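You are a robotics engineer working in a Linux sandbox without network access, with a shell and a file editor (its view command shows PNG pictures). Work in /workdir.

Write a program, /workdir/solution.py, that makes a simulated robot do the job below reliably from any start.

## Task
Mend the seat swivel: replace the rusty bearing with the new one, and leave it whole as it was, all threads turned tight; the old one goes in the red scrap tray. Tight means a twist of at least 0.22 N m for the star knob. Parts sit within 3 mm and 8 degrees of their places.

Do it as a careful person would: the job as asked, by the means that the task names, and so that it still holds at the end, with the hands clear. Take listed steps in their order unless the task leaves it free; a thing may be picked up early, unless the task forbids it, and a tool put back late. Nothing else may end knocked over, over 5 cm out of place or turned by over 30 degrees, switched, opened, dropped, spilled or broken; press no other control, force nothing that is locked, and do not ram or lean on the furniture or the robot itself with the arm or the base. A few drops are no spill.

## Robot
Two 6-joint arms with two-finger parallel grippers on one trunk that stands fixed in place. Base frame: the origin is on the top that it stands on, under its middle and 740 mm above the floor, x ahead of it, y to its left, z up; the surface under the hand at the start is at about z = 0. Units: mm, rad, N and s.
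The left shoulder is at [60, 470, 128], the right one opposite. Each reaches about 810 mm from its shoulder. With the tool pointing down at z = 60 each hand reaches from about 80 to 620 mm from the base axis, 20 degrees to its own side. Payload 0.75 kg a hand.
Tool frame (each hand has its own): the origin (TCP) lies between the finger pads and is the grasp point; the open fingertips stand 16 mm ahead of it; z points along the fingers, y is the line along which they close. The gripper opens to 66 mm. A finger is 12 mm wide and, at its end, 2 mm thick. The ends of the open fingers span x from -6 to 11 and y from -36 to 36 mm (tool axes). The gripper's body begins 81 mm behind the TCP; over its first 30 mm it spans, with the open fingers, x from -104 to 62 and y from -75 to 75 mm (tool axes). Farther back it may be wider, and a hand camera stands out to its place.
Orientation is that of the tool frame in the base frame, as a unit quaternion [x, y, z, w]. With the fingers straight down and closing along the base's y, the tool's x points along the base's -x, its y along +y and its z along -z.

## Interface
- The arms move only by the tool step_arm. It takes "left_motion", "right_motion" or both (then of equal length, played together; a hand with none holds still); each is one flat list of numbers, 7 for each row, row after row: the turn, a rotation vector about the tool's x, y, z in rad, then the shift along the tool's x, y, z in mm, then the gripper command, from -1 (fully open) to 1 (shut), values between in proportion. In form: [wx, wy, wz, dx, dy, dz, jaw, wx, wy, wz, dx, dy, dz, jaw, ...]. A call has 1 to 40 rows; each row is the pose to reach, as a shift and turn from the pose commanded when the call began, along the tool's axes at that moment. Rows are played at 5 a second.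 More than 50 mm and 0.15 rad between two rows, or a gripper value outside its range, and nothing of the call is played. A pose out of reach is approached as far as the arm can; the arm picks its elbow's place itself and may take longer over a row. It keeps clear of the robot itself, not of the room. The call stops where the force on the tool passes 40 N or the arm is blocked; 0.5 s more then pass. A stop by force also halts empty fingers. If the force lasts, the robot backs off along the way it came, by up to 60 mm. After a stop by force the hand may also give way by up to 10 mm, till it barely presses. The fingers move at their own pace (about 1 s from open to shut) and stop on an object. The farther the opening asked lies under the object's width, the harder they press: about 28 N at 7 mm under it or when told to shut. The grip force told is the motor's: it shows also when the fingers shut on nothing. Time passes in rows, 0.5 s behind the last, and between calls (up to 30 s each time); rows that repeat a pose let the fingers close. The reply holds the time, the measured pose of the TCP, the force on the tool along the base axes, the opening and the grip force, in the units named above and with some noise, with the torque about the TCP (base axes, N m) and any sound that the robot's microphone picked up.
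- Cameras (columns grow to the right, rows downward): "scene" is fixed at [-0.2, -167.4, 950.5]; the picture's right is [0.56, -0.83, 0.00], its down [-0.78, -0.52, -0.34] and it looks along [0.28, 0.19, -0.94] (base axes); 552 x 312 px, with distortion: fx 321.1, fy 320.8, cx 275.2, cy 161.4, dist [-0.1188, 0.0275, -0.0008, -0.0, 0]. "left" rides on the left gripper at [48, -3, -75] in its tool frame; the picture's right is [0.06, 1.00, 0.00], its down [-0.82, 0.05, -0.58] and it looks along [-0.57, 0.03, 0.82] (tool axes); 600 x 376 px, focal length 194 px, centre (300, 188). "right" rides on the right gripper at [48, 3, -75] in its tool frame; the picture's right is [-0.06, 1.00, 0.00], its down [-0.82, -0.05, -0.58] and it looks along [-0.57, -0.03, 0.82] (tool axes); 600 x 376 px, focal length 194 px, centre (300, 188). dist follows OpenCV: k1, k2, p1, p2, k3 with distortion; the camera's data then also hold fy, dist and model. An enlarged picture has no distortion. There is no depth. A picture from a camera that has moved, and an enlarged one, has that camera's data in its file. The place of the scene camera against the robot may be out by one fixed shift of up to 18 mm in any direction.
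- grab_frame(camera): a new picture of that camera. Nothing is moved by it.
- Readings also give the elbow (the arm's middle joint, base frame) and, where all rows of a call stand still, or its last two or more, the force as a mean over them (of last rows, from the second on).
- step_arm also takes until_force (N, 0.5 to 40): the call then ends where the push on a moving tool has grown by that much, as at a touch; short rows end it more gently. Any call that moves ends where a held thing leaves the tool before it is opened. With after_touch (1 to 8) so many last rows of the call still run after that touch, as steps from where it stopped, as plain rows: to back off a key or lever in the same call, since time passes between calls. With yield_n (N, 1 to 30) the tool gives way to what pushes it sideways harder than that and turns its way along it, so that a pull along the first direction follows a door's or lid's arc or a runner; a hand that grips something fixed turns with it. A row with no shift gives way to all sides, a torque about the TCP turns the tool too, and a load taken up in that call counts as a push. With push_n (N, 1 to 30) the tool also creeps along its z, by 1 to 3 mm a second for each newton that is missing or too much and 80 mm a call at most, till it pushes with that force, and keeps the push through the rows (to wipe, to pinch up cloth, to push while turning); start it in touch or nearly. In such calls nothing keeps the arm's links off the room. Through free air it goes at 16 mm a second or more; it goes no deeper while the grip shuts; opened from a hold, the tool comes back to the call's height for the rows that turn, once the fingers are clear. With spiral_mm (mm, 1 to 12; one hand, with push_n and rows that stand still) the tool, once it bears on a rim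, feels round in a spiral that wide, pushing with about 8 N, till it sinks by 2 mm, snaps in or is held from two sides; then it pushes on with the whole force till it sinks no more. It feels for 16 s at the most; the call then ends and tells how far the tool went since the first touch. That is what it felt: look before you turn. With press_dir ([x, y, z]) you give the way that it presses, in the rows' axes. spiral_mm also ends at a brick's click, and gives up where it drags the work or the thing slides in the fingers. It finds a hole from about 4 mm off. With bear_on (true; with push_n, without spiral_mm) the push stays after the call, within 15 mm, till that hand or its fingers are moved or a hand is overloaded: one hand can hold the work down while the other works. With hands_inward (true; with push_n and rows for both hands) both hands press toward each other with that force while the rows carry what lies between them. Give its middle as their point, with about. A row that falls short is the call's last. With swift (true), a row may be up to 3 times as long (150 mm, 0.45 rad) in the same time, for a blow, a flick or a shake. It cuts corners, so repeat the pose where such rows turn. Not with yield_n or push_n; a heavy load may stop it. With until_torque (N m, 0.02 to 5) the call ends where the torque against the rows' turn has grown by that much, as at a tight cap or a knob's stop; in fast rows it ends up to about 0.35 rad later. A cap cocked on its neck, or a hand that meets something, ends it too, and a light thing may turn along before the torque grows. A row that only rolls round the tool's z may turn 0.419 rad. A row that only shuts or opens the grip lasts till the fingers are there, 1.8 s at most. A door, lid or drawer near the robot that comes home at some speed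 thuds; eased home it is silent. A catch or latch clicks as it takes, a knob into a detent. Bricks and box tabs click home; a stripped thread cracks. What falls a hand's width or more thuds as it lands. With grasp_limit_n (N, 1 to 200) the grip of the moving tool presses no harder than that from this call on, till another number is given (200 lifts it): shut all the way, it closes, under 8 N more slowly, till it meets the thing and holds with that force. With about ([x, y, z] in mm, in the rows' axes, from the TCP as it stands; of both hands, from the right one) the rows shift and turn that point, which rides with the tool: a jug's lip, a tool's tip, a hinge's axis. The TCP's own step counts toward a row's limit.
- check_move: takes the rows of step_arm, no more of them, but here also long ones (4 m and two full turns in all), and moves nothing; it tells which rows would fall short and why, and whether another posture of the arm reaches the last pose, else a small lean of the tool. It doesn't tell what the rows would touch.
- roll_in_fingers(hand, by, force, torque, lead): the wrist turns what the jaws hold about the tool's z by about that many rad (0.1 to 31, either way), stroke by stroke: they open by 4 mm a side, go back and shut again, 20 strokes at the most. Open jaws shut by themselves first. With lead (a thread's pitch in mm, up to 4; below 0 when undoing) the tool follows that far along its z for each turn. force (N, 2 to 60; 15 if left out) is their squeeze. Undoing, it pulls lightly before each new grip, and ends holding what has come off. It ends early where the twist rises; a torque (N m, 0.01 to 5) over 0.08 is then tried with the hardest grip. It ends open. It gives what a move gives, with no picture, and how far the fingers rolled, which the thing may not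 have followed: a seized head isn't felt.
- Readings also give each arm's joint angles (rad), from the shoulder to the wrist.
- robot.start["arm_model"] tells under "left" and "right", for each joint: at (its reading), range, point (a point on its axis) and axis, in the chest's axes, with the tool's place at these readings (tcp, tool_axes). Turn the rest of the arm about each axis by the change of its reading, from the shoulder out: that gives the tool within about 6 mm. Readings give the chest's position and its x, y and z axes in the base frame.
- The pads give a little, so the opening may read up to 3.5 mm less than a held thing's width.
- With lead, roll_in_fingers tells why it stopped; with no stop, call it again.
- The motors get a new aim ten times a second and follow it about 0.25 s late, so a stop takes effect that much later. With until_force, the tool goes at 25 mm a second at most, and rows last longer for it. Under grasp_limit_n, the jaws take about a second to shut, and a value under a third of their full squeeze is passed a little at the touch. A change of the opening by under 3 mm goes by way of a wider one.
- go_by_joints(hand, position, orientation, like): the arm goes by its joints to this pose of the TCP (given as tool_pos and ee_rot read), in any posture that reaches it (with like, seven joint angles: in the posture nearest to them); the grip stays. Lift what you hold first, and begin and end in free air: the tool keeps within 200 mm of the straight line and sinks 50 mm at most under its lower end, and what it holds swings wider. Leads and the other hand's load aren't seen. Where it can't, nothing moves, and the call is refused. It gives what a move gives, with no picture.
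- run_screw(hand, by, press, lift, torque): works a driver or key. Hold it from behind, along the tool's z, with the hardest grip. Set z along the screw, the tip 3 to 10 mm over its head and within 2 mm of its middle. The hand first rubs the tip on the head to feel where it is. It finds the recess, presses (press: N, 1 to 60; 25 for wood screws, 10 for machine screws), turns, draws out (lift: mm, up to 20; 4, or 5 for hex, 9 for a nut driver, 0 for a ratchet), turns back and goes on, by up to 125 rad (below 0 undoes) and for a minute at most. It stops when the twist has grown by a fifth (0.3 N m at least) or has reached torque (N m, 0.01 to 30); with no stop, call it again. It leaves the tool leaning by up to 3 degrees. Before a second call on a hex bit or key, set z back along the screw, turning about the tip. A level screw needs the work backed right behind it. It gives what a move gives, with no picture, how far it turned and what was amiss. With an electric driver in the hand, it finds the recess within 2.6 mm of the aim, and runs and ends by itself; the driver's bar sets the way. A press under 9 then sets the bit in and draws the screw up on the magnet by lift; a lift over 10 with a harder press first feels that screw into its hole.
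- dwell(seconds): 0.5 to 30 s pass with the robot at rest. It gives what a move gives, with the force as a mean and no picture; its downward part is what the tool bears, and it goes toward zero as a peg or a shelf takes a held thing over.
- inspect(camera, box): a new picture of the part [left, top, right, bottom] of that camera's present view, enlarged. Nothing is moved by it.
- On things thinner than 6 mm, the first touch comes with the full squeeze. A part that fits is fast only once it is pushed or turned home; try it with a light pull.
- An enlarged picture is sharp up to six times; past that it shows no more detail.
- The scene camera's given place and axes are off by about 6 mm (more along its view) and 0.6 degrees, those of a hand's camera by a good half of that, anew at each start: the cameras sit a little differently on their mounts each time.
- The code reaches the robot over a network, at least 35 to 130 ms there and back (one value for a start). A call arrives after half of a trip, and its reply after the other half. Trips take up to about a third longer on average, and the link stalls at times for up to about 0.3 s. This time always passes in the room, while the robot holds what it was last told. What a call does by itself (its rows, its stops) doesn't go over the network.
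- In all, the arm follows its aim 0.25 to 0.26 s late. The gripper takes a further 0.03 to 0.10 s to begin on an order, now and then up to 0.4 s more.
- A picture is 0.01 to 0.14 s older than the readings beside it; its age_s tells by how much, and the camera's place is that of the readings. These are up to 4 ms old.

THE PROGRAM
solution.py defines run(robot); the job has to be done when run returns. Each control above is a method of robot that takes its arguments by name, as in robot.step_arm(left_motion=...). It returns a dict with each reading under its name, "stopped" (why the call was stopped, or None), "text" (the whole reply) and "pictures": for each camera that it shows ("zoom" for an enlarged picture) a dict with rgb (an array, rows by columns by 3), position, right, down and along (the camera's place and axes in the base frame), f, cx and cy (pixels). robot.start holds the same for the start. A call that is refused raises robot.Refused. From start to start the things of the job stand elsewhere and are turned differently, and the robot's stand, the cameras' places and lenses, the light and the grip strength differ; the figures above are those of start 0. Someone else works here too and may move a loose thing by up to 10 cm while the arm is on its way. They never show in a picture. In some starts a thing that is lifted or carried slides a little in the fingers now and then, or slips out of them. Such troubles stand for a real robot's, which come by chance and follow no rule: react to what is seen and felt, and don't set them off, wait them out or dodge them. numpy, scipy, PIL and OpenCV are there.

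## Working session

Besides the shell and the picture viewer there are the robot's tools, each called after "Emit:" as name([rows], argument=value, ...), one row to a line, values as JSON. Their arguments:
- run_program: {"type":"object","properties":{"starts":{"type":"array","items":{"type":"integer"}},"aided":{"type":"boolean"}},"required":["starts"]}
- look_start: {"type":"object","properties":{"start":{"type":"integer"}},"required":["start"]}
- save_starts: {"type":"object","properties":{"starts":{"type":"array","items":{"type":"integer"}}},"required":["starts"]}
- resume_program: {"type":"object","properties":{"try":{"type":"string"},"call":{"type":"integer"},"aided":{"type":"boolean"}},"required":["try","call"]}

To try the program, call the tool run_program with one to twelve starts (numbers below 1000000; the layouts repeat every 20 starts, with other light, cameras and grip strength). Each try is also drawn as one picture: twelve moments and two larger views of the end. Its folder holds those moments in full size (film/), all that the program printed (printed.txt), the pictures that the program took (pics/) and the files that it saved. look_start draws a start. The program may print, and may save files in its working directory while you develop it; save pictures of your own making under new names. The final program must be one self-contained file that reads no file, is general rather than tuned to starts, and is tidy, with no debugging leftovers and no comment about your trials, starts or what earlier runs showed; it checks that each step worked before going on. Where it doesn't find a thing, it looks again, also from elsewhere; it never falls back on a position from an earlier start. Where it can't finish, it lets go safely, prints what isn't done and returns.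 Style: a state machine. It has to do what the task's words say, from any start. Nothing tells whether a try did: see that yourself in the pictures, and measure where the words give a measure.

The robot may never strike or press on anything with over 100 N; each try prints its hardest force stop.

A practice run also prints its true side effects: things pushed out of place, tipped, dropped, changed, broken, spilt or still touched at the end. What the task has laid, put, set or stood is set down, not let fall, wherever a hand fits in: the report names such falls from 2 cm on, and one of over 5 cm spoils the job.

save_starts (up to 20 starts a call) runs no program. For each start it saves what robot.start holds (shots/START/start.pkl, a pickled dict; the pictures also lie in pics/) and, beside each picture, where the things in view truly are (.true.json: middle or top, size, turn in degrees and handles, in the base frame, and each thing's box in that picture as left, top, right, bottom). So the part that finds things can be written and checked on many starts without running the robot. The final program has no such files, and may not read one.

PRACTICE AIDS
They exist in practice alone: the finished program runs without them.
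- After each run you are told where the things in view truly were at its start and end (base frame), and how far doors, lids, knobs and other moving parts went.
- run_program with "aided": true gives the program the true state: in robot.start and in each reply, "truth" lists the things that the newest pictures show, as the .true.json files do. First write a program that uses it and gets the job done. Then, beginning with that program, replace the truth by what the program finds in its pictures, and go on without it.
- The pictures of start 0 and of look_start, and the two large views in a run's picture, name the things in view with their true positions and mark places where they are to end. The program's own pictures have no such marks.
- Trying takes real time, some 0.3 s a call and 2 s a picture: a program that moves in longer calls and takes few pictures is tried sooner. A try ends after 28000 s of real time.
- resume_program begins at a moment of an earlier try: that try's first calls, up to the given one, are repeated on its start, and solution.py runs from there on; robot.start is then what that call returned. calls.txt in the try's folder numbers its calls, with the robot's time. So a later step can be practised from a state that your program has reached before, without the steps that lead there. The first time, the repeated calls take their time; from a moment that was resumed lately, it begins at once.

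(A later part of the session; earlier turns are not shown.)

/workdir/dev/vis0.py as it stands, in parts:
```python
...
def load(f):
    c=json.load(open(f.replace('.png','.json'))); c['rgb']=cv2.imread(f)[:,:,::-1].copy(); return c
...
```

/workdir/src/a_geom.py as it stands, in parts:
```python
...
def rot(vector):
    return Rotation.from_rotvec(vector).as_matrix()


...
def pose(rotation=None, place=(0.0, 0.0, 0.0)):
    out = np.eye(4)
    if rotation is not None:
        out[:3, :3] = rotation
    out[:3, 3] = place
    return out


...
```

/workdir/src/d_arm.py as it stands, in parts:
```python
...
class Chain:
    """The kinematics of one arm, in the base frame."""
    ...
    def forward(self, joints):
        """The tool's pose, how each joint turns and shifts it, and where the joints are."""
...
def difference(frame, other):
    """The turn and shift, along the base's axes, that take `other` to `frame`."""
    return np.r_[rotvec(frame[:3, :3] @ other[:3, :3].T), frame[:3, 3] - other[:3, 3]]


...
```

View /workdir/v/m.png

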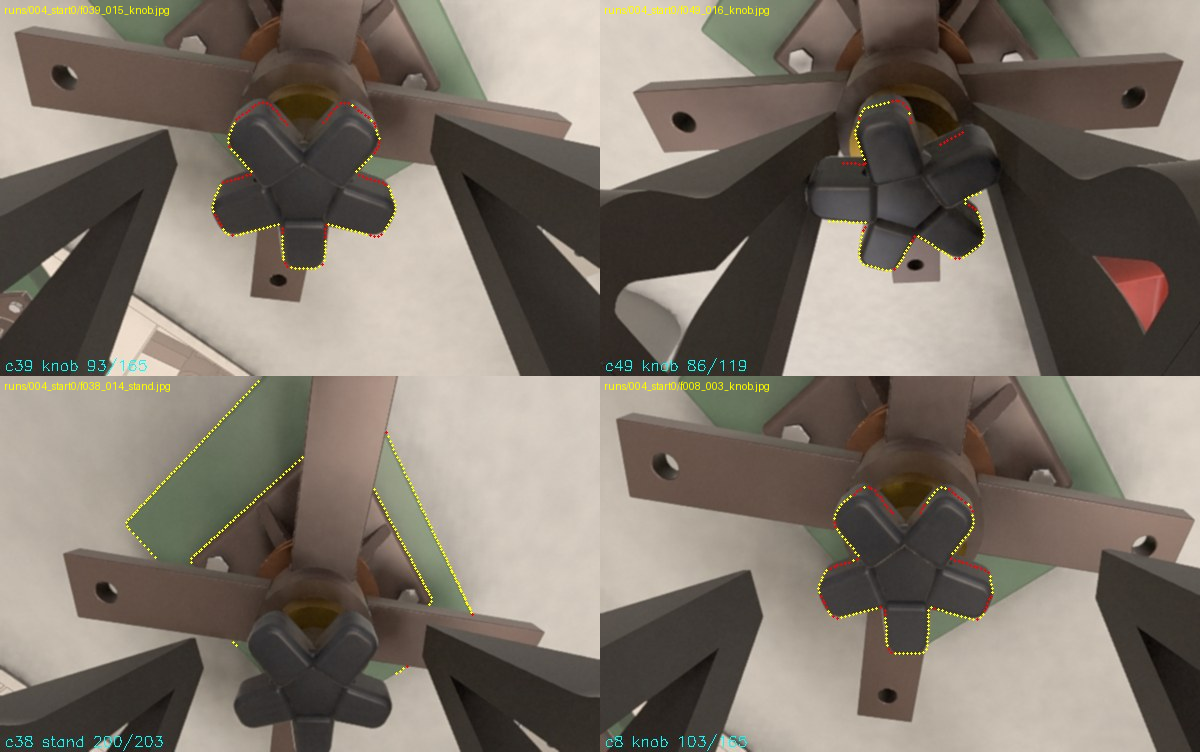

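```bash
cd /workdir && cat > dev/jt.py <<'EOF'
import sys, pickle, glob
exec(open('/workdir/src/a_geom.py').read()); exec(open('/workdir/src/b_fit.py').read()); exec(open('/workdir/src/c_models.py').read()); exec(open('/workdir/src/d_arm.py').read())
np.set_printoptions(precision=1, suppress=True, linewidth=220, floatmode='fixed', sign=' ')
d = glob.glob(f'/workdir/runs/{sys.argv[1]}*')[0]; side = sys.argv[2]
P = pickle.load(open(d + '/log.pkl', 'rb')); st = P['start']
ch = Chain(st['arm_model'][side], np.array(st['chest position'], float))
rd = lambda r: pose(Rotation.from_quat(r[side + '_ee_rot']).as_matrix(), r[side + '_tool_pos'])
jn = lambda r: np.array(r[side + '_joint angles'], float)[ch.used]
def ik(T, q):
    for _ in range(8):
        t, J, _ = ch.forward(q); q = q + np.linalg.solve(J, difference(T, t))
    return q
cmd = rd(st); q0 = ik(cmd, jn(st)); c0 = q0
lo, hi = int(sys.argv[3]), int(sys.argv[4])
f = lambda v: ' '.join(f'{x:6.1f}' for x in v)
for n, (nm, kw, r) in enumerate(P['log'], 1):
    if nm in ('inspect', 'grab_frame'): continue
    m = kw.get(side + '_motion')
    if m: m = np.reshape(m, (-1, 7)); cmd = cmd @ pose(rot(m[-1, :3]), m[-1, 3:6])
    if r['stopped'] or 'out of reach' in r['text'] or 'push_n' in kw or nm not in ('step_arm', 'dwell'): cmd = rd(r)
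    q = ik(rd(r), jn(r)); c = ik(cmd, q)
    if lo <= n <= hi: print(f'{n:3d} rows {0 if m is None else len(m):2d} dc', f(1e3 * (c - c0)[:5]), '| dq', f(1e3 * (q - q0)[:5]), '| c-q', f(1e3 * (c - q)), '| xyz', f(difference(cmd, rd(r))[3:]), '| F', f(r[side + '_contact_force']))
    q0, c0 = q, c
EOF
python3 dev/jt.py 004 right 0 48;  python3 dev/jt.py 004 right 95 176
```

```text
  3 rows  0 dc   -0.0   -0.0    0.0   -0.0   -0.0 | dq    0.2   -0.7    0.9    1.3   -1.7 | c-q   -0.2    0.7   -0.9   -1.3    1.7    1.5 | xyz    0.2   -0.3    0.0 | F   -1.1   -0.9    0.8
  4 rows 10 dc  165.0  315.8 -146.9   10.8 -215.7 | dq  166.9  308.3 -135.0    1.1 -215.3 | c-q   -2.1    8.3  -12.8    8.4    1.3  -10.5 | xyz    0.8    2.7    0.0 | F   -5.3  -10.6   -4.2
  6 rows  4 dc  -20.3  287.7 -380.5    1.2   72.7 | dq  -13.0  298.4 -403.2    5.6   88.7 | c-q   -9.4   -2.4    9.9    4.0  -14.7   -8.7 | xyz    4.3   -1.2   -1.6 | F  -10.0  -14.3   -5.0
  9 rows  1 dc    2.8   -0.2    0.4   -0.1   -0.2 | dq   -1.6    2.8   -3.3    0.1    0.5 | c-q   -5.0   -5.5   13.6    3.8  -15.4   -4.3 | xyz    2.0   -0.4   -1.1 | F   -4.8   -7.3   -1.5
 11 rows  1 dc    2.8   -0.2    0.4   -0.1   -0.2 | dq    0.1    0.5   -0.9   -0.0    0.4 | c-q   -2.2   -6.2   14.9    3.7  -16.0   -1.6 | xyz    0.7    0.3   -1.1 | F   -4.9   -6.3   -2.0
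 13 rows  1 dc    2.8   -0.2    0.3   -0.1   -0.2 | dq   -0.2    0.3   -0.6    0.0    0.3 | c-q    0.7   -6.7   15.8    3.5  -16.5    1.3 | xyz   -0.7    1.0   -1.1 | F   -3.8   -6.9   -1.4
 15 rows  1 dc    2.8   -0.2    0.3   -0.1   -0.2 | dq    2.5    0.6   -0.7   -0.1    0.1 | c-q    1.0   -7.5   16.8    3.5  -16.7    1.6 | xyz   -0.9    1.0   -1.0 | F   -8.4  -14.5   -4.6
 17 rows  1 dc   -2.8    0.2   -0.3    0.1    0.2 | dq    0.1    0.4    0.0   -0.0   -0.4 | c-q   -1.9   -7.6   16.5    3.6  -16.2   -1.3 | xyz    0.4    0.1   -0.8 | F   -7.3  -13.3   -5.4
 19 rows  1 dc   -2.8    0.2   -0.3    0.1    0.2 | dq    0.9    1.8   -2.2   -2.7   -0.4 | c-q   -5.6   -9.3   18.4    6.5  -15.6   -3.0 | xyz    1.4   -1.0   -0.5 | F   -6.4  -12.1   -3.2
 21 rows  1 dc   -2.8    0.2   -0.4    0.1    0.2 | dq   -1.7    0.3    0.2    0.1   -0.4 | c-q   -6.8   -9.3   17.9    6.6  -15.0   -4.1 | xyz    1.9   -1.4   -0.3 | F   -1.0   -2.4    0.0
 23 rows  1 dc   -2.8    0.2   -0.4    0.1    0.2 | dq   -4.5    0.6   -1.3    0.2    0.8 | c-q   -5.1   -9.7   18.8    6.5  -15.5   -2.4 | xyz    1.1   -1.0   -0.4 | F   -2.3   -3.2    0.2
 25 rows  1 dc   -2.8    0.3   -0.5    0.1    0.2 | dq   -2.1   -1.0    2.8    0.1   -1.8 | c-q   -5.8   -8.4   15.5    6.5  -13.5   -3.1 | xyz    1.5   -1.0   -0.1 | F   -5.7   -9.3   -2.2
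 27 rows  1 dc   -2.8    0.3   -0.5    0.1    0.3 | dq   -2.1    0.8   -2.1    0.1    1.3 | c-q   -6.5   -8.9   17.1    6.6  -14.6   -3.8 | xyz    1.8   -1.3   -0.3 | F   -5.7   -9.9   -3.6
 29 rows  4 dc   -2.1   29.3   47.0    9.1  -51.8 | dq   -7.0   20.5   53.8   12.9  -62.7 | c-q   -1.6   -0.1   10.2    2.9   -3.7    1.9 | xyz   -0.3   -1.1   -3.0 | F   -1.8   -2.1    1.6
 30 rows  1 dc   -1.4   -1.2    9.1    2.1   -2.7 | dq   -0.7    1.0   13.4    1.8   -6.4 | c-q   -2.3   -2.3    5.9    3.1   -0.0    2.4 | xyz   -0.1   -1.3   -0.5 | F   -0.2   -0.8    0.9
 31 rows  1 dc   -0.5    0.8   -5.0    0.0    4.2 | dq    0.4    0.8   -1.1   -1.8    1.2 | c-q   -3.2   -2.3    2.1    5.0    3.0   -1.1 | xyz    0.1   -1.2    0.6 | F    0.3    0.9    0.6
 32 rows  1 dc   -0.2    0.9   -5.4    0.0    4.5 | dq   -0.2   -2.1    5.4    0.0    1.2 | c-q   -3.2    0.7   -8.8    5.0    6.3   -1.0 | xyz    0.9   -0.1    2.3 | F   -3.4   -6.5   -0.8
 33 rows  1 dc   -0.9    1.8   -8.0    2.6    0.7 | dq   -1.1    5.0  -21.6    0.9   14.0 | c-q   -3.1   -2.5    4.8    6.7   -7.0   -1.8 | xyz    0.6    0.2   -0.1 | F   -9.5  -14.8   -3.7
 34 rows  1 dc    0.7    0.1    3.8   -0.0   -3.8 | dq   -0.1    0.8   -1.8   -0.0    0.9 | c-q   -2.4   -3.2   10.4    6.6  -11.8   -2.9 | xyz    0.2    0.4   -1.3 | F   -4.2   -6.2   -0.7
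 35 rows  1 dc    0.7   -0.7    5.3   -0.0   -4.7 | dq    0.5    1.0   -1.8   -0.9   -1.0 | c-q   -2.2   -4.9   17.5    7.5  -15.4   -2.8 | xyz   -0.3    0.1   -2.5 | F   -1.2   -2.0    2.4
 36 rows  1 dc    0.5   -3.6   10.6   -0.0   -7.0 | dq   -0.7   -0.3    3.3    1.8   -8.4 | c-q   -1.0   -8.2   24.8    5.7  -14.0   -1.7 | xyz   -1.5   -1.2   -3.0 | F    2.2    3.6    5.0
 37 rows  1 dc    0.5   -9.3   18.8   -0.0   -9.5 | dq    0.4    0.2   26.2    0.0  -12.9 | c-q   -0.9  -17.7   17.4    5.7  -10.6   -2.5 | xyz   -1.2   -0.7    4.4 | F    6.1   10.0    3.9
 40 rows  1 dc    0.8   -7.6    2.2    1.4   -2.6 | dq    0.4    0.2    6.0    0.9   -4.4 | c-q   -0.5  -25.5   13.5    6.2   -8.8   -4.1 | xyz   -1.2   -0.2    9.8 | F    9.6   15.5    2.7
 41 rows  1 dc    0.3   -7.3   -2.7    0.7    0.4 | dq   -0.1   -6.2    5.3    3.5   -5.4 | c-q   -0.1  -26.6    5.5    3.3   -3.1   -4.0 | xyz   -0.8   -0.1   12.8 | F    9.6   14.3    1.9
 42 rows  1 dc    0.2   -2.4   -7.5   -2.2    5.2 | dq   -0.2    0.6  -11.7    0.9    8.4 | c-q    0.3  -29.6    9.7    0.2   -6.3   -1.8 | xyz   -0.6   -0.6   13.2 | F   -1.2   -0.7   -5.0
 43 rows  1 dc   -0.8   -0.7   -3.4    0.0    4.0 | dq    0.1   -2.6    1.6   -0.0    0.9 | c-q   -0.6  -27.7    4.8    0.3   -3.2   -2.6 | xyz   -0.0   -0.6   13.6 | F   -0.7    1.1   -4.4
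 44 rows  1 dc   -0.9    1.9   -5.9    0.0    4.0 | dq   -0.0    0.1   -1.1    0.0    1.1 | c-q   -1.5  -25.8    0.0    0.3   -0.3   -3.5 | xyz    0.5   -0.6   14.1 | F    0.0    1.2   -3.8
 45 rows  1 dc   -0.9    1.7   -3.0    0.0    1.3 | dq    0.2    0.2   -8.3   -0.9    6.3 | c-q   -2.6  -24.3    5.3    1.3   -5.3   -4.7 | xyz    0.9   -0.8   11.7 | F   -2.7   -2.9   -5.2
 46 rows  1 dc   -0.8   -0.2    4.2    0.0   -4.0 | dq   -0.2    0.4   -1.7    0.0    1.3 | c-q   -3.3  -24.9   11.2    1.3  -10.6   -5.5 | xyz    1.2   -1.0   10.2 | F    2.1    4.8   -1.5
 47 rows  1 dc   -0.7   -0.5    5.5    0.0   -4.9 | dq    0.2   -0.7    0.8   -0.0   -4.5 | c-q   -4.2  -24.7   16.0    1.3  -11.1   -6.5 | xyz    1.2   -1.9    8.7 | F    6.6   11.6    2.0
 48 rows  0 dc    8.7   17.0   67.4  -14.3  -61.9 | dq    4.5   -7.7   83.4  -12.9  -72.9 | c-q    0.0    0.0    0.0   -0.0    0.0    0.0 | xyz    0.0    0.0    0.0 | F    0.3   -1.6    0.8
 98 rows  5 dc    0.2  -25.0  219.4    0.2 -194.0 | dq   -0.6    3.9  204.8   -0.4 -188.3 | c-q    0.6  -25.7   11.4    0.4   -7.9   -2.5 | xyz   -0.5   -0.0   10.6 | F    6.9   13.6    1.1
 99 rows  1 dc    0.4  -19.9   11.6    1.1   -9.5 | dq    0.3  -20.0   16.1    2.9  -12.9 | c-q    0.7  -25.6    6.9   -1.4   -4.5   -3.4 | xyz   -0.2   -0.1   11.9 | F   10.6   17.1    1.6
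100 rows  1 dc    0.1   -4.2   -2.9   -1.9    2.7 | dq    0.2   -0.0   -0.4   -0.9    6.7 | c-q    0.6  -29.8    4.4   -2.5   -8.4   -4.7 | xyz    0.8    0.9   14.9 | F    0.9    0.0   -5.7
101 rows  1 dc    0.0   -2.8   -4.8   -1.0   -1.8 | dq    0.5   -3.6   -2.5   -3.4   -1.4 | c-q    0.1  -29.0    2.1   -0.1   -8.9   -0.9 | xyz    0.9    1.4   15.2 | F    5.9    9.3   -2.4
103 rows  1 dc   -0.1   -0.9   21.2    1.2  -23.8 | dq   -1.4   -3.4   13.5    5.3  -25.3 | c-q    1.3  -26.6    9.8   -4.2   -7.4    0.9 | xyz   -0.0   -0.2   11.5 | F   10.3   15.7    1.2
104 rows  1 dc    0.8   -0.0   13.9   -3.2   -5.1 | dq    1.4   -3.7   24.0   -6.8  -13.0 | c-q    0.7  -22.9   -0.4   -0.6    0.6   -1.3 | xyz   -0.0    0.5   12.6 | F   10.7   16.7    1.5
105 rows  1 dc    0.9    2.8   -2.8   -0.1    0.0 | dq   -0.0   -0.1   -0.6   -0.0    0.6 | c-q    1.7  -20.0   -2.7   -0.7   -0.0   -0.4 | xyz   -0.2    1.2   11.7 | F    6.9    9.7   -0.8
106 rows  1 dc    1.0    2.8   -2.4   -0.1   -0.4 | dq    1.1   -0.2   -1.0   -0.0    1.2 | c-q    1.5  -17.1   -4.1   -0.7   -1.6   -0.5 | xyz    0.2    1.6   10.6 | F    4.9    8.1   -1.2
107 rows  1 dc   -0.1    3.1   -1.9    0.0   -1.1 | dq    0.0   -0.7   -0.4   -0.4   -0.9 | c-q    1.4  -13.3   -5.6   -0.3   -1.8   -0.7 | xyz    0.4    1.9    9.0 | F   -2.9   -4.1   -3.2
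108 rows  1 dc   -1.1    6.3   -6.7    2.9    5.0 | dq   -0.0   -0.5  -14.9    2.8    8.8 | c-q    0.4   -6.5    2.6   -0.3   -5.6    0.3 | xyz    0.2    0.7    2.8 | F   -6.6  -10.4   -4.0
109 rows  1 dc   -1.3    5.2    6.1    0.3   -1.5 | dq   -0.2    0.5   -2.7    1.2   -2.1 | c-q   -0.7   -1.8   11.4   -1.2   -5.0    0.6 | xyz   -0.2   -1.5   -2.5 | F    0.3    1.7    2.7
110 rows  1 dc   -1.2    4.1    9.3   -0.8   -0.1 | dq   -0.1    7.3   -4.3   -0.1    7.2 | c-q   -1.9   -5.0   25.1   -1.8  -12.4   -2.0 | xyz   -0.3   -3.1   -4.9 | F   -1.3   -1.0    2.2
113 rows  2 dc    0.0    0.0   -0.0   -0.0    0.0 | dq   -0.9   -2.7   11.9    0.5   -7.1 | c-q   -0.9   -2.2   13.2   -2.3   -5.3    2.0 | xyz   -0.1   -2.0   -2.8 | F   -2.2   -2.5    1.3
116 rows  6 dc    0.8   31.8 -282.5    2.0  244.5 | dq    0.7   43.4 -296.7   -0.9  257.6 | c-q   -0.9  -13.9   27.4    0.6  -18.4   -1.7 | xyz   -0.1   -0.8   -0.5 | F   -9.5  -15.7   -5.4
119 rows  6 dc  264.5 -221.5  390.6   -0.1 -165.7 | dq  260.7 -209.6  408.2   -1.9 -181.1 | c-q    2.9  -25.8    9.8    2.4   -3.0    2.3 | xyz   -2.5   -1.6   10.1 | F    3.9   13.3    0.8
120 rows  5 dc    0.1   64.3  276.4   -0.0 -340.3 | dq   -1.0   30.0  281.7    0.7 -338.9 | c-q    3.9    8.5    4.5    1.6   -4.4    2.7 | xyz   -2.5   -0.3   -5.6 | F    0.7    2.0    2.9
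121 rows 12 dc    0.0   55.9   53.9   -0.1 -109.9 | dq    0.4   58.5   52.7    0.4 -113.1 | c-q    3.5    5.9    5.6    1.2   -1.1    5.0 | xyz   -2.6   -1.6   -4.6 | F    0.7    1.7    3.4
122 rows  2 dc    0.0    0.0   -0.0   -0.0    0.0 | dq   -3.4    1.8    1.8    0.8   -1.7 | c-q    7.0    4.2    3.8    0.4    0.5    4.4 | xyz   -4.0   -0.7   -3.2 | F   -0.4   -4.5    2.1
123 rows  5 dc   -0.0  -70.9  -76.6    0.2  147.6 | dq    7.2  -42.1  -64.1   -2.7  146.5 | c-q   -0.3  -24.6   -8.8    3.3    1.6   -6.7 | xyz    0.7    3.8   14.9 | F    0.5    1.1   -5.0
126 rows  5 dc   -0.1  -49.8 -236.2   -0.1  285.6 | dq    1.0  -50.0 -238.4    2.2  285.3 | c-q   -1.3  -24.4   -6.5    1.1    1.9   -4.0 | xyz    0.5    0.1   14.3 | F   -0.6    0.8   -4.6
128 rows  8 dc -265.0  218.9 -385.9   -0.1  168.6 | dq -266.4  205.5 -414.1    0.2  183.1 | c-q    0.2  -11.0   21.7    0.8  -12.6    0.7 | xyz   -0.8   -0.8   -0.5 | F   -9.0  -15.1   -5.5
132 rows  7 dc    0.4  -16.3  300.6    0.4 -283.8 | dq   -0.8    2.1  296.6   -0.1 -280.8 | c-q    1.3  -29.3   25.7    1.3  -15.5    0.2 | xyz   -1.6   -0.7    8.3 | F    8.3   13.9    1.7
133 rows  1 dc    1.2  -23.6   23.6    1.6  -15.4 | dq    0.4  -22.7   34.8    3.6  -22.8 | c-q    2.1  -30.2   14.5   -0.8   -8.1    0.6 | xyz   -1.1    0.2   12.1 | F   10.4   16.2    0.6
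134 rows  1 dc    0.8   -3.8   -7.8   -1.7    4.7 | dq    1.0   -2.1    1.1   -1.0   -0.9 | c-q    1.9  -31.9    5.6   -1.5   -2.6   -2.7 | xyz   -0.3    0.8   15.6 | F    3.9    6.6   -3.5
135 rows  1 dc   -0.2   -1.9   -9.1   -0.7    5.7 | dq   -0.8    0.2   -8.2   -0.9   10.6 | c-q    2.5  -34.1    4.7   -1.3   -7.6   -4.9 | xyz    0.0    2.0   17.2 | F    2.5    4.2   -4.0
136 rows  1 dc    0.6   -2.1   -3.3   -0.0   -2.0 | dq    0.3   -1.3  -10.0    0.0    2.3 | c-q    2.8  -34.9   11.4   -1.3  -11.9   -2.1 | xyz   -0.5    1.5   15.7 | F    0.2    0.1   -5.4
137 rows  1 dc    0.2   -3.4    6.0   -0.0   -2.7 | dq    0.2   -0.9   -1.8   -0.9    0.8 | c-q    2.8  -37.4   19.2   -0.4  -15.4   -2.3 | xyz   -1.2    0.8   14.7 | F    5.8    8.3   -3.7
138 rows  1 dc    0.3   -4.6    8.3   -0.0   -3.6 | dq   -0.5   -9.6   10.7    1.8   -6.5 | c-q    3.6  -32.5   16.8   -2.2  -12.5   -1.4 | xyz   -1.4    0.6   12.7 | F   11.4   16.2   -0.2
140 rows  1 dc    0.7    8.1   16.9   -1.3  -19.5 | dq    0.5   -1.1   20.8   -1.8  -23.3 | c-q    3.7  -23.3   12.9   -1.8   -8.7    0.3 | xyz   -1.6    0.6    8.8 | F    8.8   11.8    1.4
141 rows  1 dc    0.4    9.8    0.6   -0.1   -2.1 | dq    2.4   -0.8    7.7   -1.9   -6.1 | c-q    1.7  -12.8    5.7    0.1   -4.8   -2.7 | xyz   -0.7    0.6    5.2 | F   -2.6   -3.1   -1.6
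142 rows  1 dc   -1.9   11.4   -6.7    1.7    2.9 | dq   -0.4    1.1   -3.0    0.9    3.7 | c-q    0.2   -2.4    2.0    0.8   -5.6   -2.7 | xyz    0.2    0.8    0.8 | F   -7.2  -12.6   -2.3
143 rows  1 dc   -1.5   10.8   -4.9    0.9    0.2 | dq   -0.3    2.3    0.3    0.0   -2.5 | c-q   -1.0    6.1   -3.2    1.7   -2.8   -2.8 | xyz    0.7    0.8   -2.3 | F   -4.0   -5.4    1.7
144 rows  1 dc   -1.2    8.9   -4.5    0.9    1.8 | dq    0.6   13.5   -7.2    0.0    2.6 | c-q   -2.8    1.5   -0.5    2.5   -3.6   -3.5 | xyz    1.3    0.1   -0.6 | F   -8.3  -12.6   -2.1
145 rows  1 dc   -1.5   -0.9    1.7    0.0   -0.7 | dq   -0.6    0.6    0.5    0.1   -1.2 | c-q   -3.7   -0.1    0.7    2.5   -3.2   -3.4 | xyz    1.6   -0.4   -0.1 | F   -5.8   -8.8   -0.5
146 rows  1 dc   -0.9   -1.2    2.2    0.0   -1.0 | dq   -0.2    0.2   -0.4    0.0    0.2 | c-q   -4.5   -1.6    3.4    2.5   -4.4   -4.2 | xyz    1.8   -0.9   -0.1 | F   -6.1   -9.4   -0.6
147 rows  1 dc   -0.8   -1.5    2.7    0.0   -1.2 | dq   -1.8   -0.4    0.4    0.0    0.0 | c-q   -3.5   -2.6    5.6    2.5   -5.6   -3.2 | xyz    1.1   -0.8   -0.2 | F    1.7    3.4    2.1
150 rows  2 dc    0.0    0.0   -0.0   -0.0    0.0 | dq   -0.2    0.4    0.0    0.0   -0.4 | c-q   -3.3   -3.0    5.6    2.5   -5.2   -3.0 | xyz    1.0   -0.8   -0.0 | F   -2.2   -3.7   -0.2
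153 rows  7 dc    2.9    8.6 -306.3   -2.9  300.0 | dq    1.4    6.2 -302.0   -0.1  295.7 | c-q   -1.8   -0.6    1.3   -0.3   -0.9   -5.1 | xyz    0.9   -0.6   -0.1 | F   -9.6  -16.1   -5.2
156 rows 11 dc -389.5 -823.3 1236.8    2.0 -414.6 | dq -392.0 -806.3 1229.4    8.8 -415.0 | c-q    0.6  -17.5    8.6   -7.1   -0.6    2.9 | xyz   -1.6   -2.5    3.1 | F    7.8    4.9    1.4
157 rows  5 dc   -0.5  163.9  221.1   -0.7 -384.2 | dq   -2.0  137.5  230.3    1.6 -389.5 | c-q    2.1    8.9   -0.5   -9.4    4.7    2.2 | xyz   -0.8   -1.5   -2.8 | F    1.9    0.1    4.2
158 rows 12 dc   -0.5   53.5   28.8   12.8  -93.5 | dq    1.7   62.4   28.3    3.3  -88.8 | c-q   -0.0    0.0    0.0    0.0   -0.0   -0.0 | xyz    0.0    0.0    0.0 | F    0.3    0.8   -0.5
159 rows  2 dc    0.0    0.0   -0.0   -0.0    0.0 | dq    2.1   -1.5    0.2    1.4    5.1 | c-q   -2.1    1.5   -0.2   -1.4   -5.1    3.2 | xyz    1.3   -0.2   -0.4 | F    0.2    1.1    0.6
160 rows  5 dc    0.5  -98.4  -63.1  -12.5  172.6 | dq    0.1  -83.3  -53.2  -13.1  169.6 | c-q   -1.7  -13.7  -10.2   -0.8   -2.1   -4.6 | xyz    4.5    2.3    7.0 | F    0.7    0.1   -5.6
163 rows  5 dc    0.4 -122.8 -199.7    0.6  321.8 | dq    0.3 -118.8 -204.6   -1.7  329.1 | c-q   -1.6  -17.7   -5.3    1.5   -9.4   -4.0 | xyz    2.4    1.4    7.3 | F    1.2    0.5   -5.6
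165 rows 11 dc  390.3  829.0 -1244.2   -0.8  414.7 | dq  389.4  823.0 -1253.8   -1.1  415.8 | c-q   -0.8  -11.8    4.4    1.8  -10.5   -6.0 | xyz    0.6    0.8    5.1 | F  -10.4  -14.1   -5.1
169 rows  5 dc    0.8 -570.1 1059.7   -1.2 -889.0 | dq    3.6 -557.2 1058.2   -5.2 -886.2 | c-q   -3.5  -24.6    5.8    5.8  -13.2   -3.3 | xyz    1.1    0.1   10.6 | F    6.7    8.7   -0.5
172 rows  5 dc    0.5  -86.6  461.2 -333.8 -872.5 | dq   -0.9 -135.5  440.5  -75.5 -885.0 | c-q   -2.1   24.3   26.5 -252.6   -0.7  331.8 | xyz   -5.5   -6.3  -22.3 | F    2.7    3.6   19.4
176 rows  9 dc   -0.3  206.9 -887.1  335.2 1575.4 | dq   -1.6  232.3 -855.6   80.3 1579.6 | c-q   -0.8   -1.1   -5.0    2.3   -4.9   -0.5 | xyz    0.9    1.7    2.1 | F   -5.4   -8.6   -3.8
```

```bash
cd /workdir && cat > dev/jt2.py <<'EOF'
import sys, pickle, glob
exec(open('/workdir/src/a_geom.py').read()); exec(open('/workdir/src/b_fit.py').read()); exec(open('/workdir/src/c_models.py').read()); exec(open('/workdir/src/d_arm.py').read())
d = glob.glob(f'/workdir/runs/{sys.argv[1]}*')[0]; side = sys.argv[2]
P = pickle.load(open(d + '/log.pkl', 'rb')); st = P['start']
ch = Chain(st['arm_model'][side], np.array(st['chest position'], float))
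rd = lambda r: pose(Rotation.from_quat(r[side + '_ee_rot']).as_matrix(), r[side + '_tool_pos'])
jn = lambda r: np.array(r[side + '_joint angles'], float)[ch.used]
cmd = rd(st); q0 = jn(st)
lo, hi = int(sys.argv[3]), int(sys.argv[4])
f = lambda v, p=1: ' '.join(f'{x:6.{p}f}' for x in v)
for n, (nm, kw, r) in enumerate(P['log'], 1):
    if nm in ('inspect', 'grab_frame'): continue
    m = kw.get(side + '_motion')
    if m: m = np.reshape(m, (-1, 7)); cmd = cmd @ pose(rot(m[-1, :3]), m[-1, 3:6])
    if r['stopped'] or 'out of reach' in r['text'] or 'push_n' in kw or nm not in ('step_arm', 'dwell'): cmd = rd(r)
    q = jn(r); t, J, _ = ch.forward(q)
    tau = J.T @ np.r_[r[side + '_wrist_torque'], np.array(r[side + '_contact_force']) / 1000]
    e = np.linalg.solve(J, difference(cmd, rd(r)))
    if lo <= n <= hi: print(f'{n:3d} dq', ' '.join(f'{x:5.0f}' for x in 1e3 * (q - q0)), '| c-q', f(1e3 * e), '| tau', f(-tau, 2), '| fk', f(difference(t, rd(r))[3:]))
    q0 = q
EOF
python3 dev/jt2.py 004 right 0 48;  python3 dev/jt2.py 004 right 95 176
```

```text
  3 dq     0     0     0     1    -2     0 | c-q   -0.2    0.7   -0.9   -1.3    1.7    1.5 | tau  -0.07   0.45  -0.02   0.05  -0.35  -0.03 | fk    0.5   -0.4    0.4
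  4 dq   168   308  -136     2  -215  -894 | c-q   -2.1    8.2  -12.7    8.4    1.2  -10.5 | tau   0.40  -1.26  -3.60   0.17  -2.46  -0.01 | fk    0.2    0.1    0.9
  6 dq   -12   297  -400     4    86   -26 | c-q   -9.4   -2.7   10.3    4.0  -14.9   -8.7 | tau  -0.60  -1.82  -4.07  -0.28  -3.29  -0.02 | fk   -0.0    0.2    0.7
  9 dq    -2     4    -5     0     2    -2 | c-q   -5.0   -5.6   13.8    3.8  -15.5   -4.3 | tau  -0.19  -0.48  -1.83  -0.10  -1.75   0.02 | fk    0.2    0.1    0.6
 11 dq     0     0     0     0     0     0 | c-q   -2.2   -6.3   15.1    3.6  -16.1   -1.6 | tau  -0.47  -0.80  -1.88  -0.23  -1.62  -0.02 | fk    0.2   -0.0    0.6
 13 dq     0     1     0     0     0     2 | c-q    0.7   -6.8   16.0    3.5  -16.5    1.4 | tau   0.12  -0.44  -1.65  -0.01  -1.56   0.06 | fk    0.1   -0.0    0.0
 15 dq     2     0     0     0     0     2 | c-q    1.0   -7.6   17.0    3.5  -16.8    1.7 | tau   0.16  -1.72  -3.91  -0.02  -3.23   0.02 | fk    0.3   -0.3    0.1
 17 dq     0     0    -2     0     0     0 | c-q   -1.9   -7.8   16.7    3.6  -16.3   -1.2 | tau   0.35  -2.20  -3.89   0.07  -2.91  -0.00 | fk    0.4   -0.1    0.9
 19 dq     0     2    -1     0     0    -2 | c-q   -5.6   -9.4   18.7    6.5  -15.8   -2.9 | tau   0.44  -1.08  -2.99   0.12  -2.60  -0.01 | fk    0.3   -0.3    0.4
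 21 dq     0     2     0     0     0     0 | c-q   -6.8   -9.5   18.2    6.5  -15.2   -4.1 | tau   0.21   0.10  -0.40   0.02  -0.50  -0.00 | fk   -0.5    0.2   -0.4
 23 dq    -5     0     0     0     0    -3 | c-q   -5.1   -9.8   19.0    6.5  -15.7   -2.4 | tau  -0.16   0.19  -0.62  -0.11  -0.84  -0.00 | fk   -0.3   -0.0   -0.5
 25 dq    -2     0     0     0     0    -4 | c-q   -5.7   -8.5   15.7    6.5  -13.7   -3.0 | tau   0.04  -0.76  -2.36  -0.01  -2.15  -0.03 | fk   -0.3    0.1   -0.2
 27 dq    -2     0     0     0     0    -2 | c-q   -6.5   -9.1   17.4    6.6  -14.7   -3.8 | tau   0.20  -1.51  -2.88   0.03  -2.28  -0.01 | fk   -0.3    0.0   -0.4
 29 dq    -7    21    52    10   -62    -7 | c-q   -1.6   -0.2   10.3    2.9   -3.8    1.9 | tau  -0.22   0.86  -0.04   0.01  -0.57  -0.01 | fk    0.2   -0.1   -0.2
 30 dq     0     0    16     2    -7     2 | c-q   -2.3   -2.3    5.9    3.1   -0.0    2.4 | tau   0.13   0.62   0.26   0.12  -0.02   0.01 | fk   -0.3   -0.2   -0.4
 31 dq    -2     0     0     0     0     0 | c-q   -3.2   -2.3    2.0    5.0    3.0   -1.1 | tau  -0.16   0.49   0.52   0.02   0.35   0.05 | fk    0.5   -0.7   -0.3
 32 dq     0     0     0     0     6     0 | c-q   -3.2    0.7   -8.7    5.0    6.3   -1.1 | tau   0.23  -0.20  -1.40   0.22  -1.26   0.08 | fk    0.4   -0.6    0.1
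 33 dq     0     3   -21     0    12     0 | c-q   -3.1   -2.5    4.8    6.6   -7.0   -1.7 | tau  -0.12  -1.65  -4.08   0.09  -3.31   0.01 | fk    0.2   -0.2    1.0
 34 dq     0     2    -2     0     0     2 | c-q   -2.4   -3.3   10.5    6.6  -11.8   -2.8 | tau  -0.16  -0.47  -1.71   0.00  -1.65   0.01 | fk    0.3    0.1    0.5
 35 dq     0     0     0     0    -2     0 | c-q   -2.2   -5.0   17.8    7.5  -15.6   -2.7 | tau   0.01   1.12   0.10   0.08  -0.67   0.01 | fk    0.4   -0.1    0.5
 36 dq     0     0     2     0    -7     0 | c-q   -1.0   -8.6   25.4    5.7  -14.3   -1.6 | tau  -0.06   2.48   2.06  -0.02   0.65   0.04 | fk    0.3   -0.1    0.7
 37 dq     0     2    26     0   -14     2 | c-q   -0.9  -18.0   17.9    5.7  -10.9   -2.5 | tau  -0.09   1.91   3.17  -0.07   2.12   0.02 | fk    0.6   -0.0   -0.2
 40 dq     0    -2     7     3    -3    -2 | c-q   -0.5  -26.0   14.5    6.1   -9.2   -4.2 | tau  -0.02   1.29   4.08  -0.01   3.43  -0.00 | fk    0.2   -0.3    0.6
 41 dq     0    -3     4     2    -4    -4 | c-q   -0.1  -27.5    7.2    3.3   -3.9   -4.1 | tau   0.33   0.87   3.67   0.18   3.25  -0.00 | fk    0.4   -0.5   -0.7
 42 dq     0    -2    -9     2     7     0 | c-q    0.3  -30.5   11.4    0.2   -7.1   -1.9 | tau  -0.40  -2.54  -1.57  -0.18  -0.09   0.05 | fk    0.0   -0.5   -0.1
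 43 dq     0     0    -4     0     4     0 | c-q   -0.6  -28.7    6.5    0.2   -4.0   -2.7 | tau  -0.60  -2.18  -1.02  -0.29   0.31  -0.04 | fk    0.3   -0.1    0.2
 44 dq     0     0     0     0     0     0 | c-q   -1.5  -26.9    1.9    0.3   -1.2   -3.5 | tau  -0.38  -1.81  -0.71  -0.20   0.44   0.05 | fk    0.3   -0.1   -0.1
 45 dq     0    -2    -7     0     5     0 | c-q   -2.6  -25.0    6.5    1.2   -5.8   -4.7 | tau  -0.39  -2.56  -2.05  -0.19  -0.56  -0.03 | fk    0.3   -0.1    0.7
 46 dq     0     0     0     0     0     0 | c-q   -3.2  -25.5   12.2    1.2  -11.1   -5.5 | tau  -0.41  -0.90   0.44  -0.19   0.98  -0.00 | fk    0.2   -0.1    0.4
 47 dq     0     0     0     0    -4     0 | c-q   -4.1  -25.2   16.9    1.3  -11.5   -6.5 | tau  -0.26   0.77   2.82  -0.20   2.43  -0.03 | fk    0.3   -0.1    0.2
 48 dq     6    -7    82   -16   -71 -2986 | c-q   -0.0   -0.0   -0.0    0.0   -0.0   -0.0 | tau   0.62   0.39  -0.03   0.12  -0.26  -0.02 | fk    0.1   -0.1    0.2
 98 dq     0     2   211     0  -192    -2 | c-q    0.6  -26.3   12.4    0.4   -8.3   -2.5 | tau  -0.73   0.88   3.42  -0.29   2.92  -0.00 | fk   -0.0   -0.3    0.2
 99 dq     0   -19    14     3   -14     0 | c-q    0.7  -26.2    8.1   -1.4   -5.0   -3.4 | tau  -0.01   1.04   4.47  -0.07   3.80  -0.01 | fk    0.4    0.2    0.3
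100 dq     0    -2     2     0     7     0 | c-q    0.6  -30.7    5.9   -2.5   -9.0   -4.6 | tau   0.43  -2.86  -1.40   0.17   0.30  -0.00 | fk    0.1   -0.2    0.7
101 dq     0    -2    -5    -3    -2    -5 | c-q    0.1  -30.0    3.8   -0.0   -9.6   -1.0 | tau   0.08  -1.32   1.35   0.07   1.99  -0.03 | fk    0.6    0.2    0.6
103 dq     0    -1    10     3   -21     1 | c-q    1.3  -27.2   11.0   -4.2   -7.9    0.9 | tau   0.24   0.76   4.05   0.12   3.51   0.01 | fk    0.2    0.2    0.3
104 dq     0    -4    25    -5   -14     0 | c-q    0.7  -23.6    0.8   -0.6    0.0   -1.3 | tau   0.10   1.09   4.53  -0.12   3.76   0.02 | fk    0.5   -0.0    0.2
105 dq     0    -2     2     0     0     0 | c-q    1.7  -20.6   -1.7   -0.6   -0.4   -0.4 | tau   0.37  -0.28   2.19   0.02   2.24   0.01 | fk    0.3   -0.3    0.5
106 dq     2     0     0     0     0     2 | c-q    1.5  -17.6   -3.2   -0.7   -1.9   -0.5 | tau  -0.06  -0.66   1.44  -0.10   1.65  -0.01 | fk   -0.1   -0.1    0.1
107 dq     0     0    -2     0     0     0 | c-q    1.4  -13.7   -5.1   -0.3   -2.0   -0.7 | tau  -0.14  -1.80  -2.00  -0.11  -0.96  -0.02 | fk   -0.1    0.1    0.2
108 dq     0     0   -16     2     9     0 | c-q    0.4   -6.5    2.6   -0.2   -5.6    0.3 | tau  -0.06  -2.21  -3.63   0.14  -2.29  -0.00 | fk    0.2    0.2    0.2
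109 dq     0     0    -2     0    -2     0 | c-q   -0.7   -1.9   11.6   -1.2   -5.1    0.6 | tau  -0.37   1.35   1.01  -0.13   0.19   0.02 | fk    0.2   -0.0    0.3
110 dq     0     4     0     1     4     0 | c-q   -1.9   -5.3   25.6   -1.8  -12.6   -2.0 | tau  -0.30   1.30   0.48  -0.16  -0.16  -0.02 | fk   -0.1   -0.1    0.7
113 dq     0     2     7    -1    -4     0 | c-q   -0.9   -2.3   13.4   -2.3   -5.3    2.0 | tau  -0.30   0.66  -0.28  -0.03  -0.62   0.00 | fk   -0.2    0.3   -0.4
116 dq     0    43  -298     0   259     0 | c-q   -0.9  -14.4   28.5    0.6  -18.9   -1.7 | tau   0.13  -1.94  -3.91   0.12  -3.46  -0.01 | fk   -0.1    0.1    0.2
119 dq   260  -213   412     0  -184    -2 | c-q    2.8  -26.2   10.6    2.4   -3.4    2.3 | tau  -0.06   0.09   3.09   0.06   2.89  -0.01 | fk   -0.1   -0.0    0.9
120 dq     0    32   281    -2  -338    -1 | c-q    3.9    8.4    4.7    1.6   -4.5    2.7 | tau   0.01   1.39   1.25   0.07   0.23   0.03 | fk   -0.1   -0.0    0.0
121 dq     0    59    50     0  -110    -2 | c-q    3.5    5.8    5.8    1.1   -1.2    5.0 | tau   0.03   1.69   1.32   0.10   0.16   0.06 | fk    0.2    0.1    0.5
122 dq    -3     0     6     2    -5     0 | c-q    7.0    4.1    3.9    0.4    0.5    4.4 | tau   0.43   0.72  -0.67   0.23  -0.71   0.05 | fk   -0.3   -0.2    0.3
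123 dq     7   -42   -65    -2   146    10 | c-q   -0.3  -25.5   -7.6    3.2    1.3   -6.7 | tau   0.09  -2.21  -0.87  -0.04   0.44  -0.01 | fk   -0.2    0.1    0.5
126 dq     1   -50  -237     2   285    -1 | c-q   -1.3  -25.3   -5.1    1.0    1.4   -4.0 | tau  -0.36  -2.13  -1.06  -0.05   0.31  -0.04 | fk   -0.3   -0.2    0.0
128 dq  -267   207  -417     0   186   556 | c-q    0.2  -11.3   22.3    0.8  -12.9    0.7 | tau   0.18  -2.15  -4.00   0.07  -3.35   0.01 | fk   -0.1   -0.3    0.1
132 dq    -1     0   298     0  -282     2 | c-q    1.3  -29.8   26.6    1.3  -16.0    0.2 | tau  -0.22   1.59   4.12  -0.08   3.06   0.04 | fk    0.1   -0.3    0.9
133 dq     0   -21    31     3   -21     0 | c-q    2.1  -30.8   15.7   -0.7   -8.7    0.5 | tau   0.12   1.06   4.52   0.09   3.63   0.02 | fk    0.6   -0.1    1.1
134 dq     1    -1     2     0     0     2 | c-q    1.9  -32.9    7.5   -1.5   -3.4   -2.7 | tau  -0.12  -1.33   0.95  -0.10   1.71   0.03 | fk    0.2   -0.3    0.2
135 dq     0    -2    -5    -3     7     2 | c-q    2.5  -35.3    6.8   -1.3   -8.4   -4.9 | tau  -0.07  -2.07  -0.18  -0.11   0.84   0.02 | fk    0.2   -0.2    0.5
136 dq     0     0   -11     0     1    -6 | c-q    2.8  -36.0   13.4   -1.3  -12.8   -2.1 | tau   0.03  -2.72  -1.38   0.13   0.23   0.04 | fk    0.6    0.1    0.1
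137 dq     0    -2     0     0     0     0 | c-q    2.8  -38.4   21.1   -0.4  -16.3   -2.4 | tau   0.28  -1.51   1.29   0.19   2.08   0.02 | fk    0.4   -0.1    0.2
138 dq     0    -9    11     0    -5     0 | c-q    3.5  -33.3   18.2   -2.2  -13.2   -1.4 | tau   0.63   0.46   4.27   0.23   3.70  -0.03 | fk    0.3   -0.5   -0.2
140 dq     0     0    19     0   -23     0 | c-q    3.7  -23.7   13.7   -1.7   -9.1    0.3 | tau   0.68   1.23   3.69   0.25   2.72  -0.01 | fk    0.4   -0.2   -0.3
141 dq     2    -1     5     0    -3     2 | c-q    1.7  -12.9    5.9    0.1   -4.9   -2.7 | tau  -0.28  -0.83  -1.21  -0.18  -0.58  -0.03 | fk    0.3   -0.0    0.7
142 dq     0     0     0     0     2     0 | c-q    0.2   -2.4    2.0    0.8   -5.6   -2.7 | tau   0.28  -1.72  -3.93   0.15  -2.68   0.01 | fk    0.1   -0.3    0.3
143 dq     0     3    -1     0    -2     0 | c-q   -1.0    6.1   -3.1    1.7   -2.9   -2.8 | tau  -0.29   0.40  -1.28  -0.07  -1.52  -0.01 | fk    0.0   -0.1    0.3
144 dq     0    12    -6     0     2     0 | c-q   -2.8    1.5   -0.5    2.5   -3.6   -3.5 | tau  -0.21  -1.76  -4.08   0.05  -2.83  -0.00 | fk    0.3   -0.3    0.8
145 dq     0     2    -1     1     0    -2 | c-q   -3.7   -0.1    0.7    2.5   -3.2   -3.4 | tau  -0.15  -0.74  -2.59   0.06  -2.00  -0.01 | fk   -0.1    0.0    0.5
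146 dq     0     0     0     0     0     0 | c-q   -4.5   -1.6    3.4    2.5   -4.4   -4.2 | tau  -0.13  -0.80  -2.74   0.07  -2.10   0.01 | fk   -0.2    0.0    0.5
147 dq    -2     0     0     0     0    -1 | c-q   -3.4   -2.6    5.7    2.5   -5.6   -3.2 | tau  -0.16   1.17   1.36  -0.03   0.58  -0.03 | fk   -0.1    0.0    0.4
150 dq     0     0     0     0     0     0 | c-q   -3.3   -3.0    5.6    2.5   -5.3   -3.0 | tau   0.03  -0.24  -1.00   0.06  -0.76   0.02 | fk   -0.2    0.0    0.6
153 dq     0     5  -301     0   295     3 | c-q   -1.8   -0.6    1.3   -0.3   -0.9   -5.1 | tau   0.21  -2.03  -4.24   0.15  -3.58  -0.01 | fk    0.3   -0.5    1.0
156 dq  -392  -804  1229     9  -416     2 | c-q    0.6  -17.5    8.8   -7.1   -0.7    2.8 | tau   0.24   0.02   2.76  -0.01   1.63  -0.03 | fk    0.3   -0.0    0.0
157 dq     0   136   231     0  -387     2 | c-q    2.1    8.9   -0.5   -9.4    4.7    2.2 | tau   0.28   1.27   1.43   0.20   0.13   0.06 | fk   -0.5   -0.1    0.3
158 dq     0    63    29     4   -93    -4 | c-q    0.0   -0.0   -0.0   -0.0    0.0   -0.0 | tau  -0.14   0.16   0.41  -0.07   0.38  -0.00 | fk    0.2   -0.2   -0.1
159 dq     3    -2     0     1     7    -3 | c-q   -2.1    1.4   -0.2   -1.4   -5.1    3.2 | tau  -0.18   0.50   0.67  -0.19   0.38  -0.06 | fk   -0.1   -0.1    0.1
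160 dq     0   -84   -52   -14   170    10 | c-q   -1.7  -14.1  -10.0   -0.9   -1.8   -4.5 | tau   0.17  -1.52  -0.94  -0.01   0.35  -0.06 | fk   -0.4   -0.5    0.1
163 dq     0  -117  -208    -1   329     4 | c-q   -1.6  -18.0   -5.2    1.4   -9.2   -4.0 | tau   0.11  -1.62  -1.05   0.01   0.48  -0.00 | fk    0.4    0.1    0.4
165 dq   391   824 -1255    -2   416    -6 | c-q   -0.7  -11.9    4.7    1.7  -10.6   -6.0 | tau  -0.74  -2.06  -3.97  -0.19  -3.34  -0.02 | fk   -0.1    0.4    0.2
169 dq     2  -558  1060    -4  -885    -1 | c-q   -3.5  -25.0    6.3    5.7  -13.3   -3.2 | tau   0.55  -0.46   2.70   0.13   1.77  -0.03 | fk    0.2   -0.2    0.0
172 dq     0  -137   441   -61  -887   -13 | c-q   -0.7   21.9   27.9 -182.0    2.3  262.4 | tau   0.26   8.52   8.44   0.63   2.93   0.67 | fk    0.2    0.1    0.7
176 dq    -2   234  -855    63  1580     9 | c-q   -0.8   -1.1   -5.0    2.3   -4.8   -0.5 | tau  -0.05  -0.85  -3.08  -0.06  -1.89   0.03 | fk    0.5   -0.4   -0.3
```

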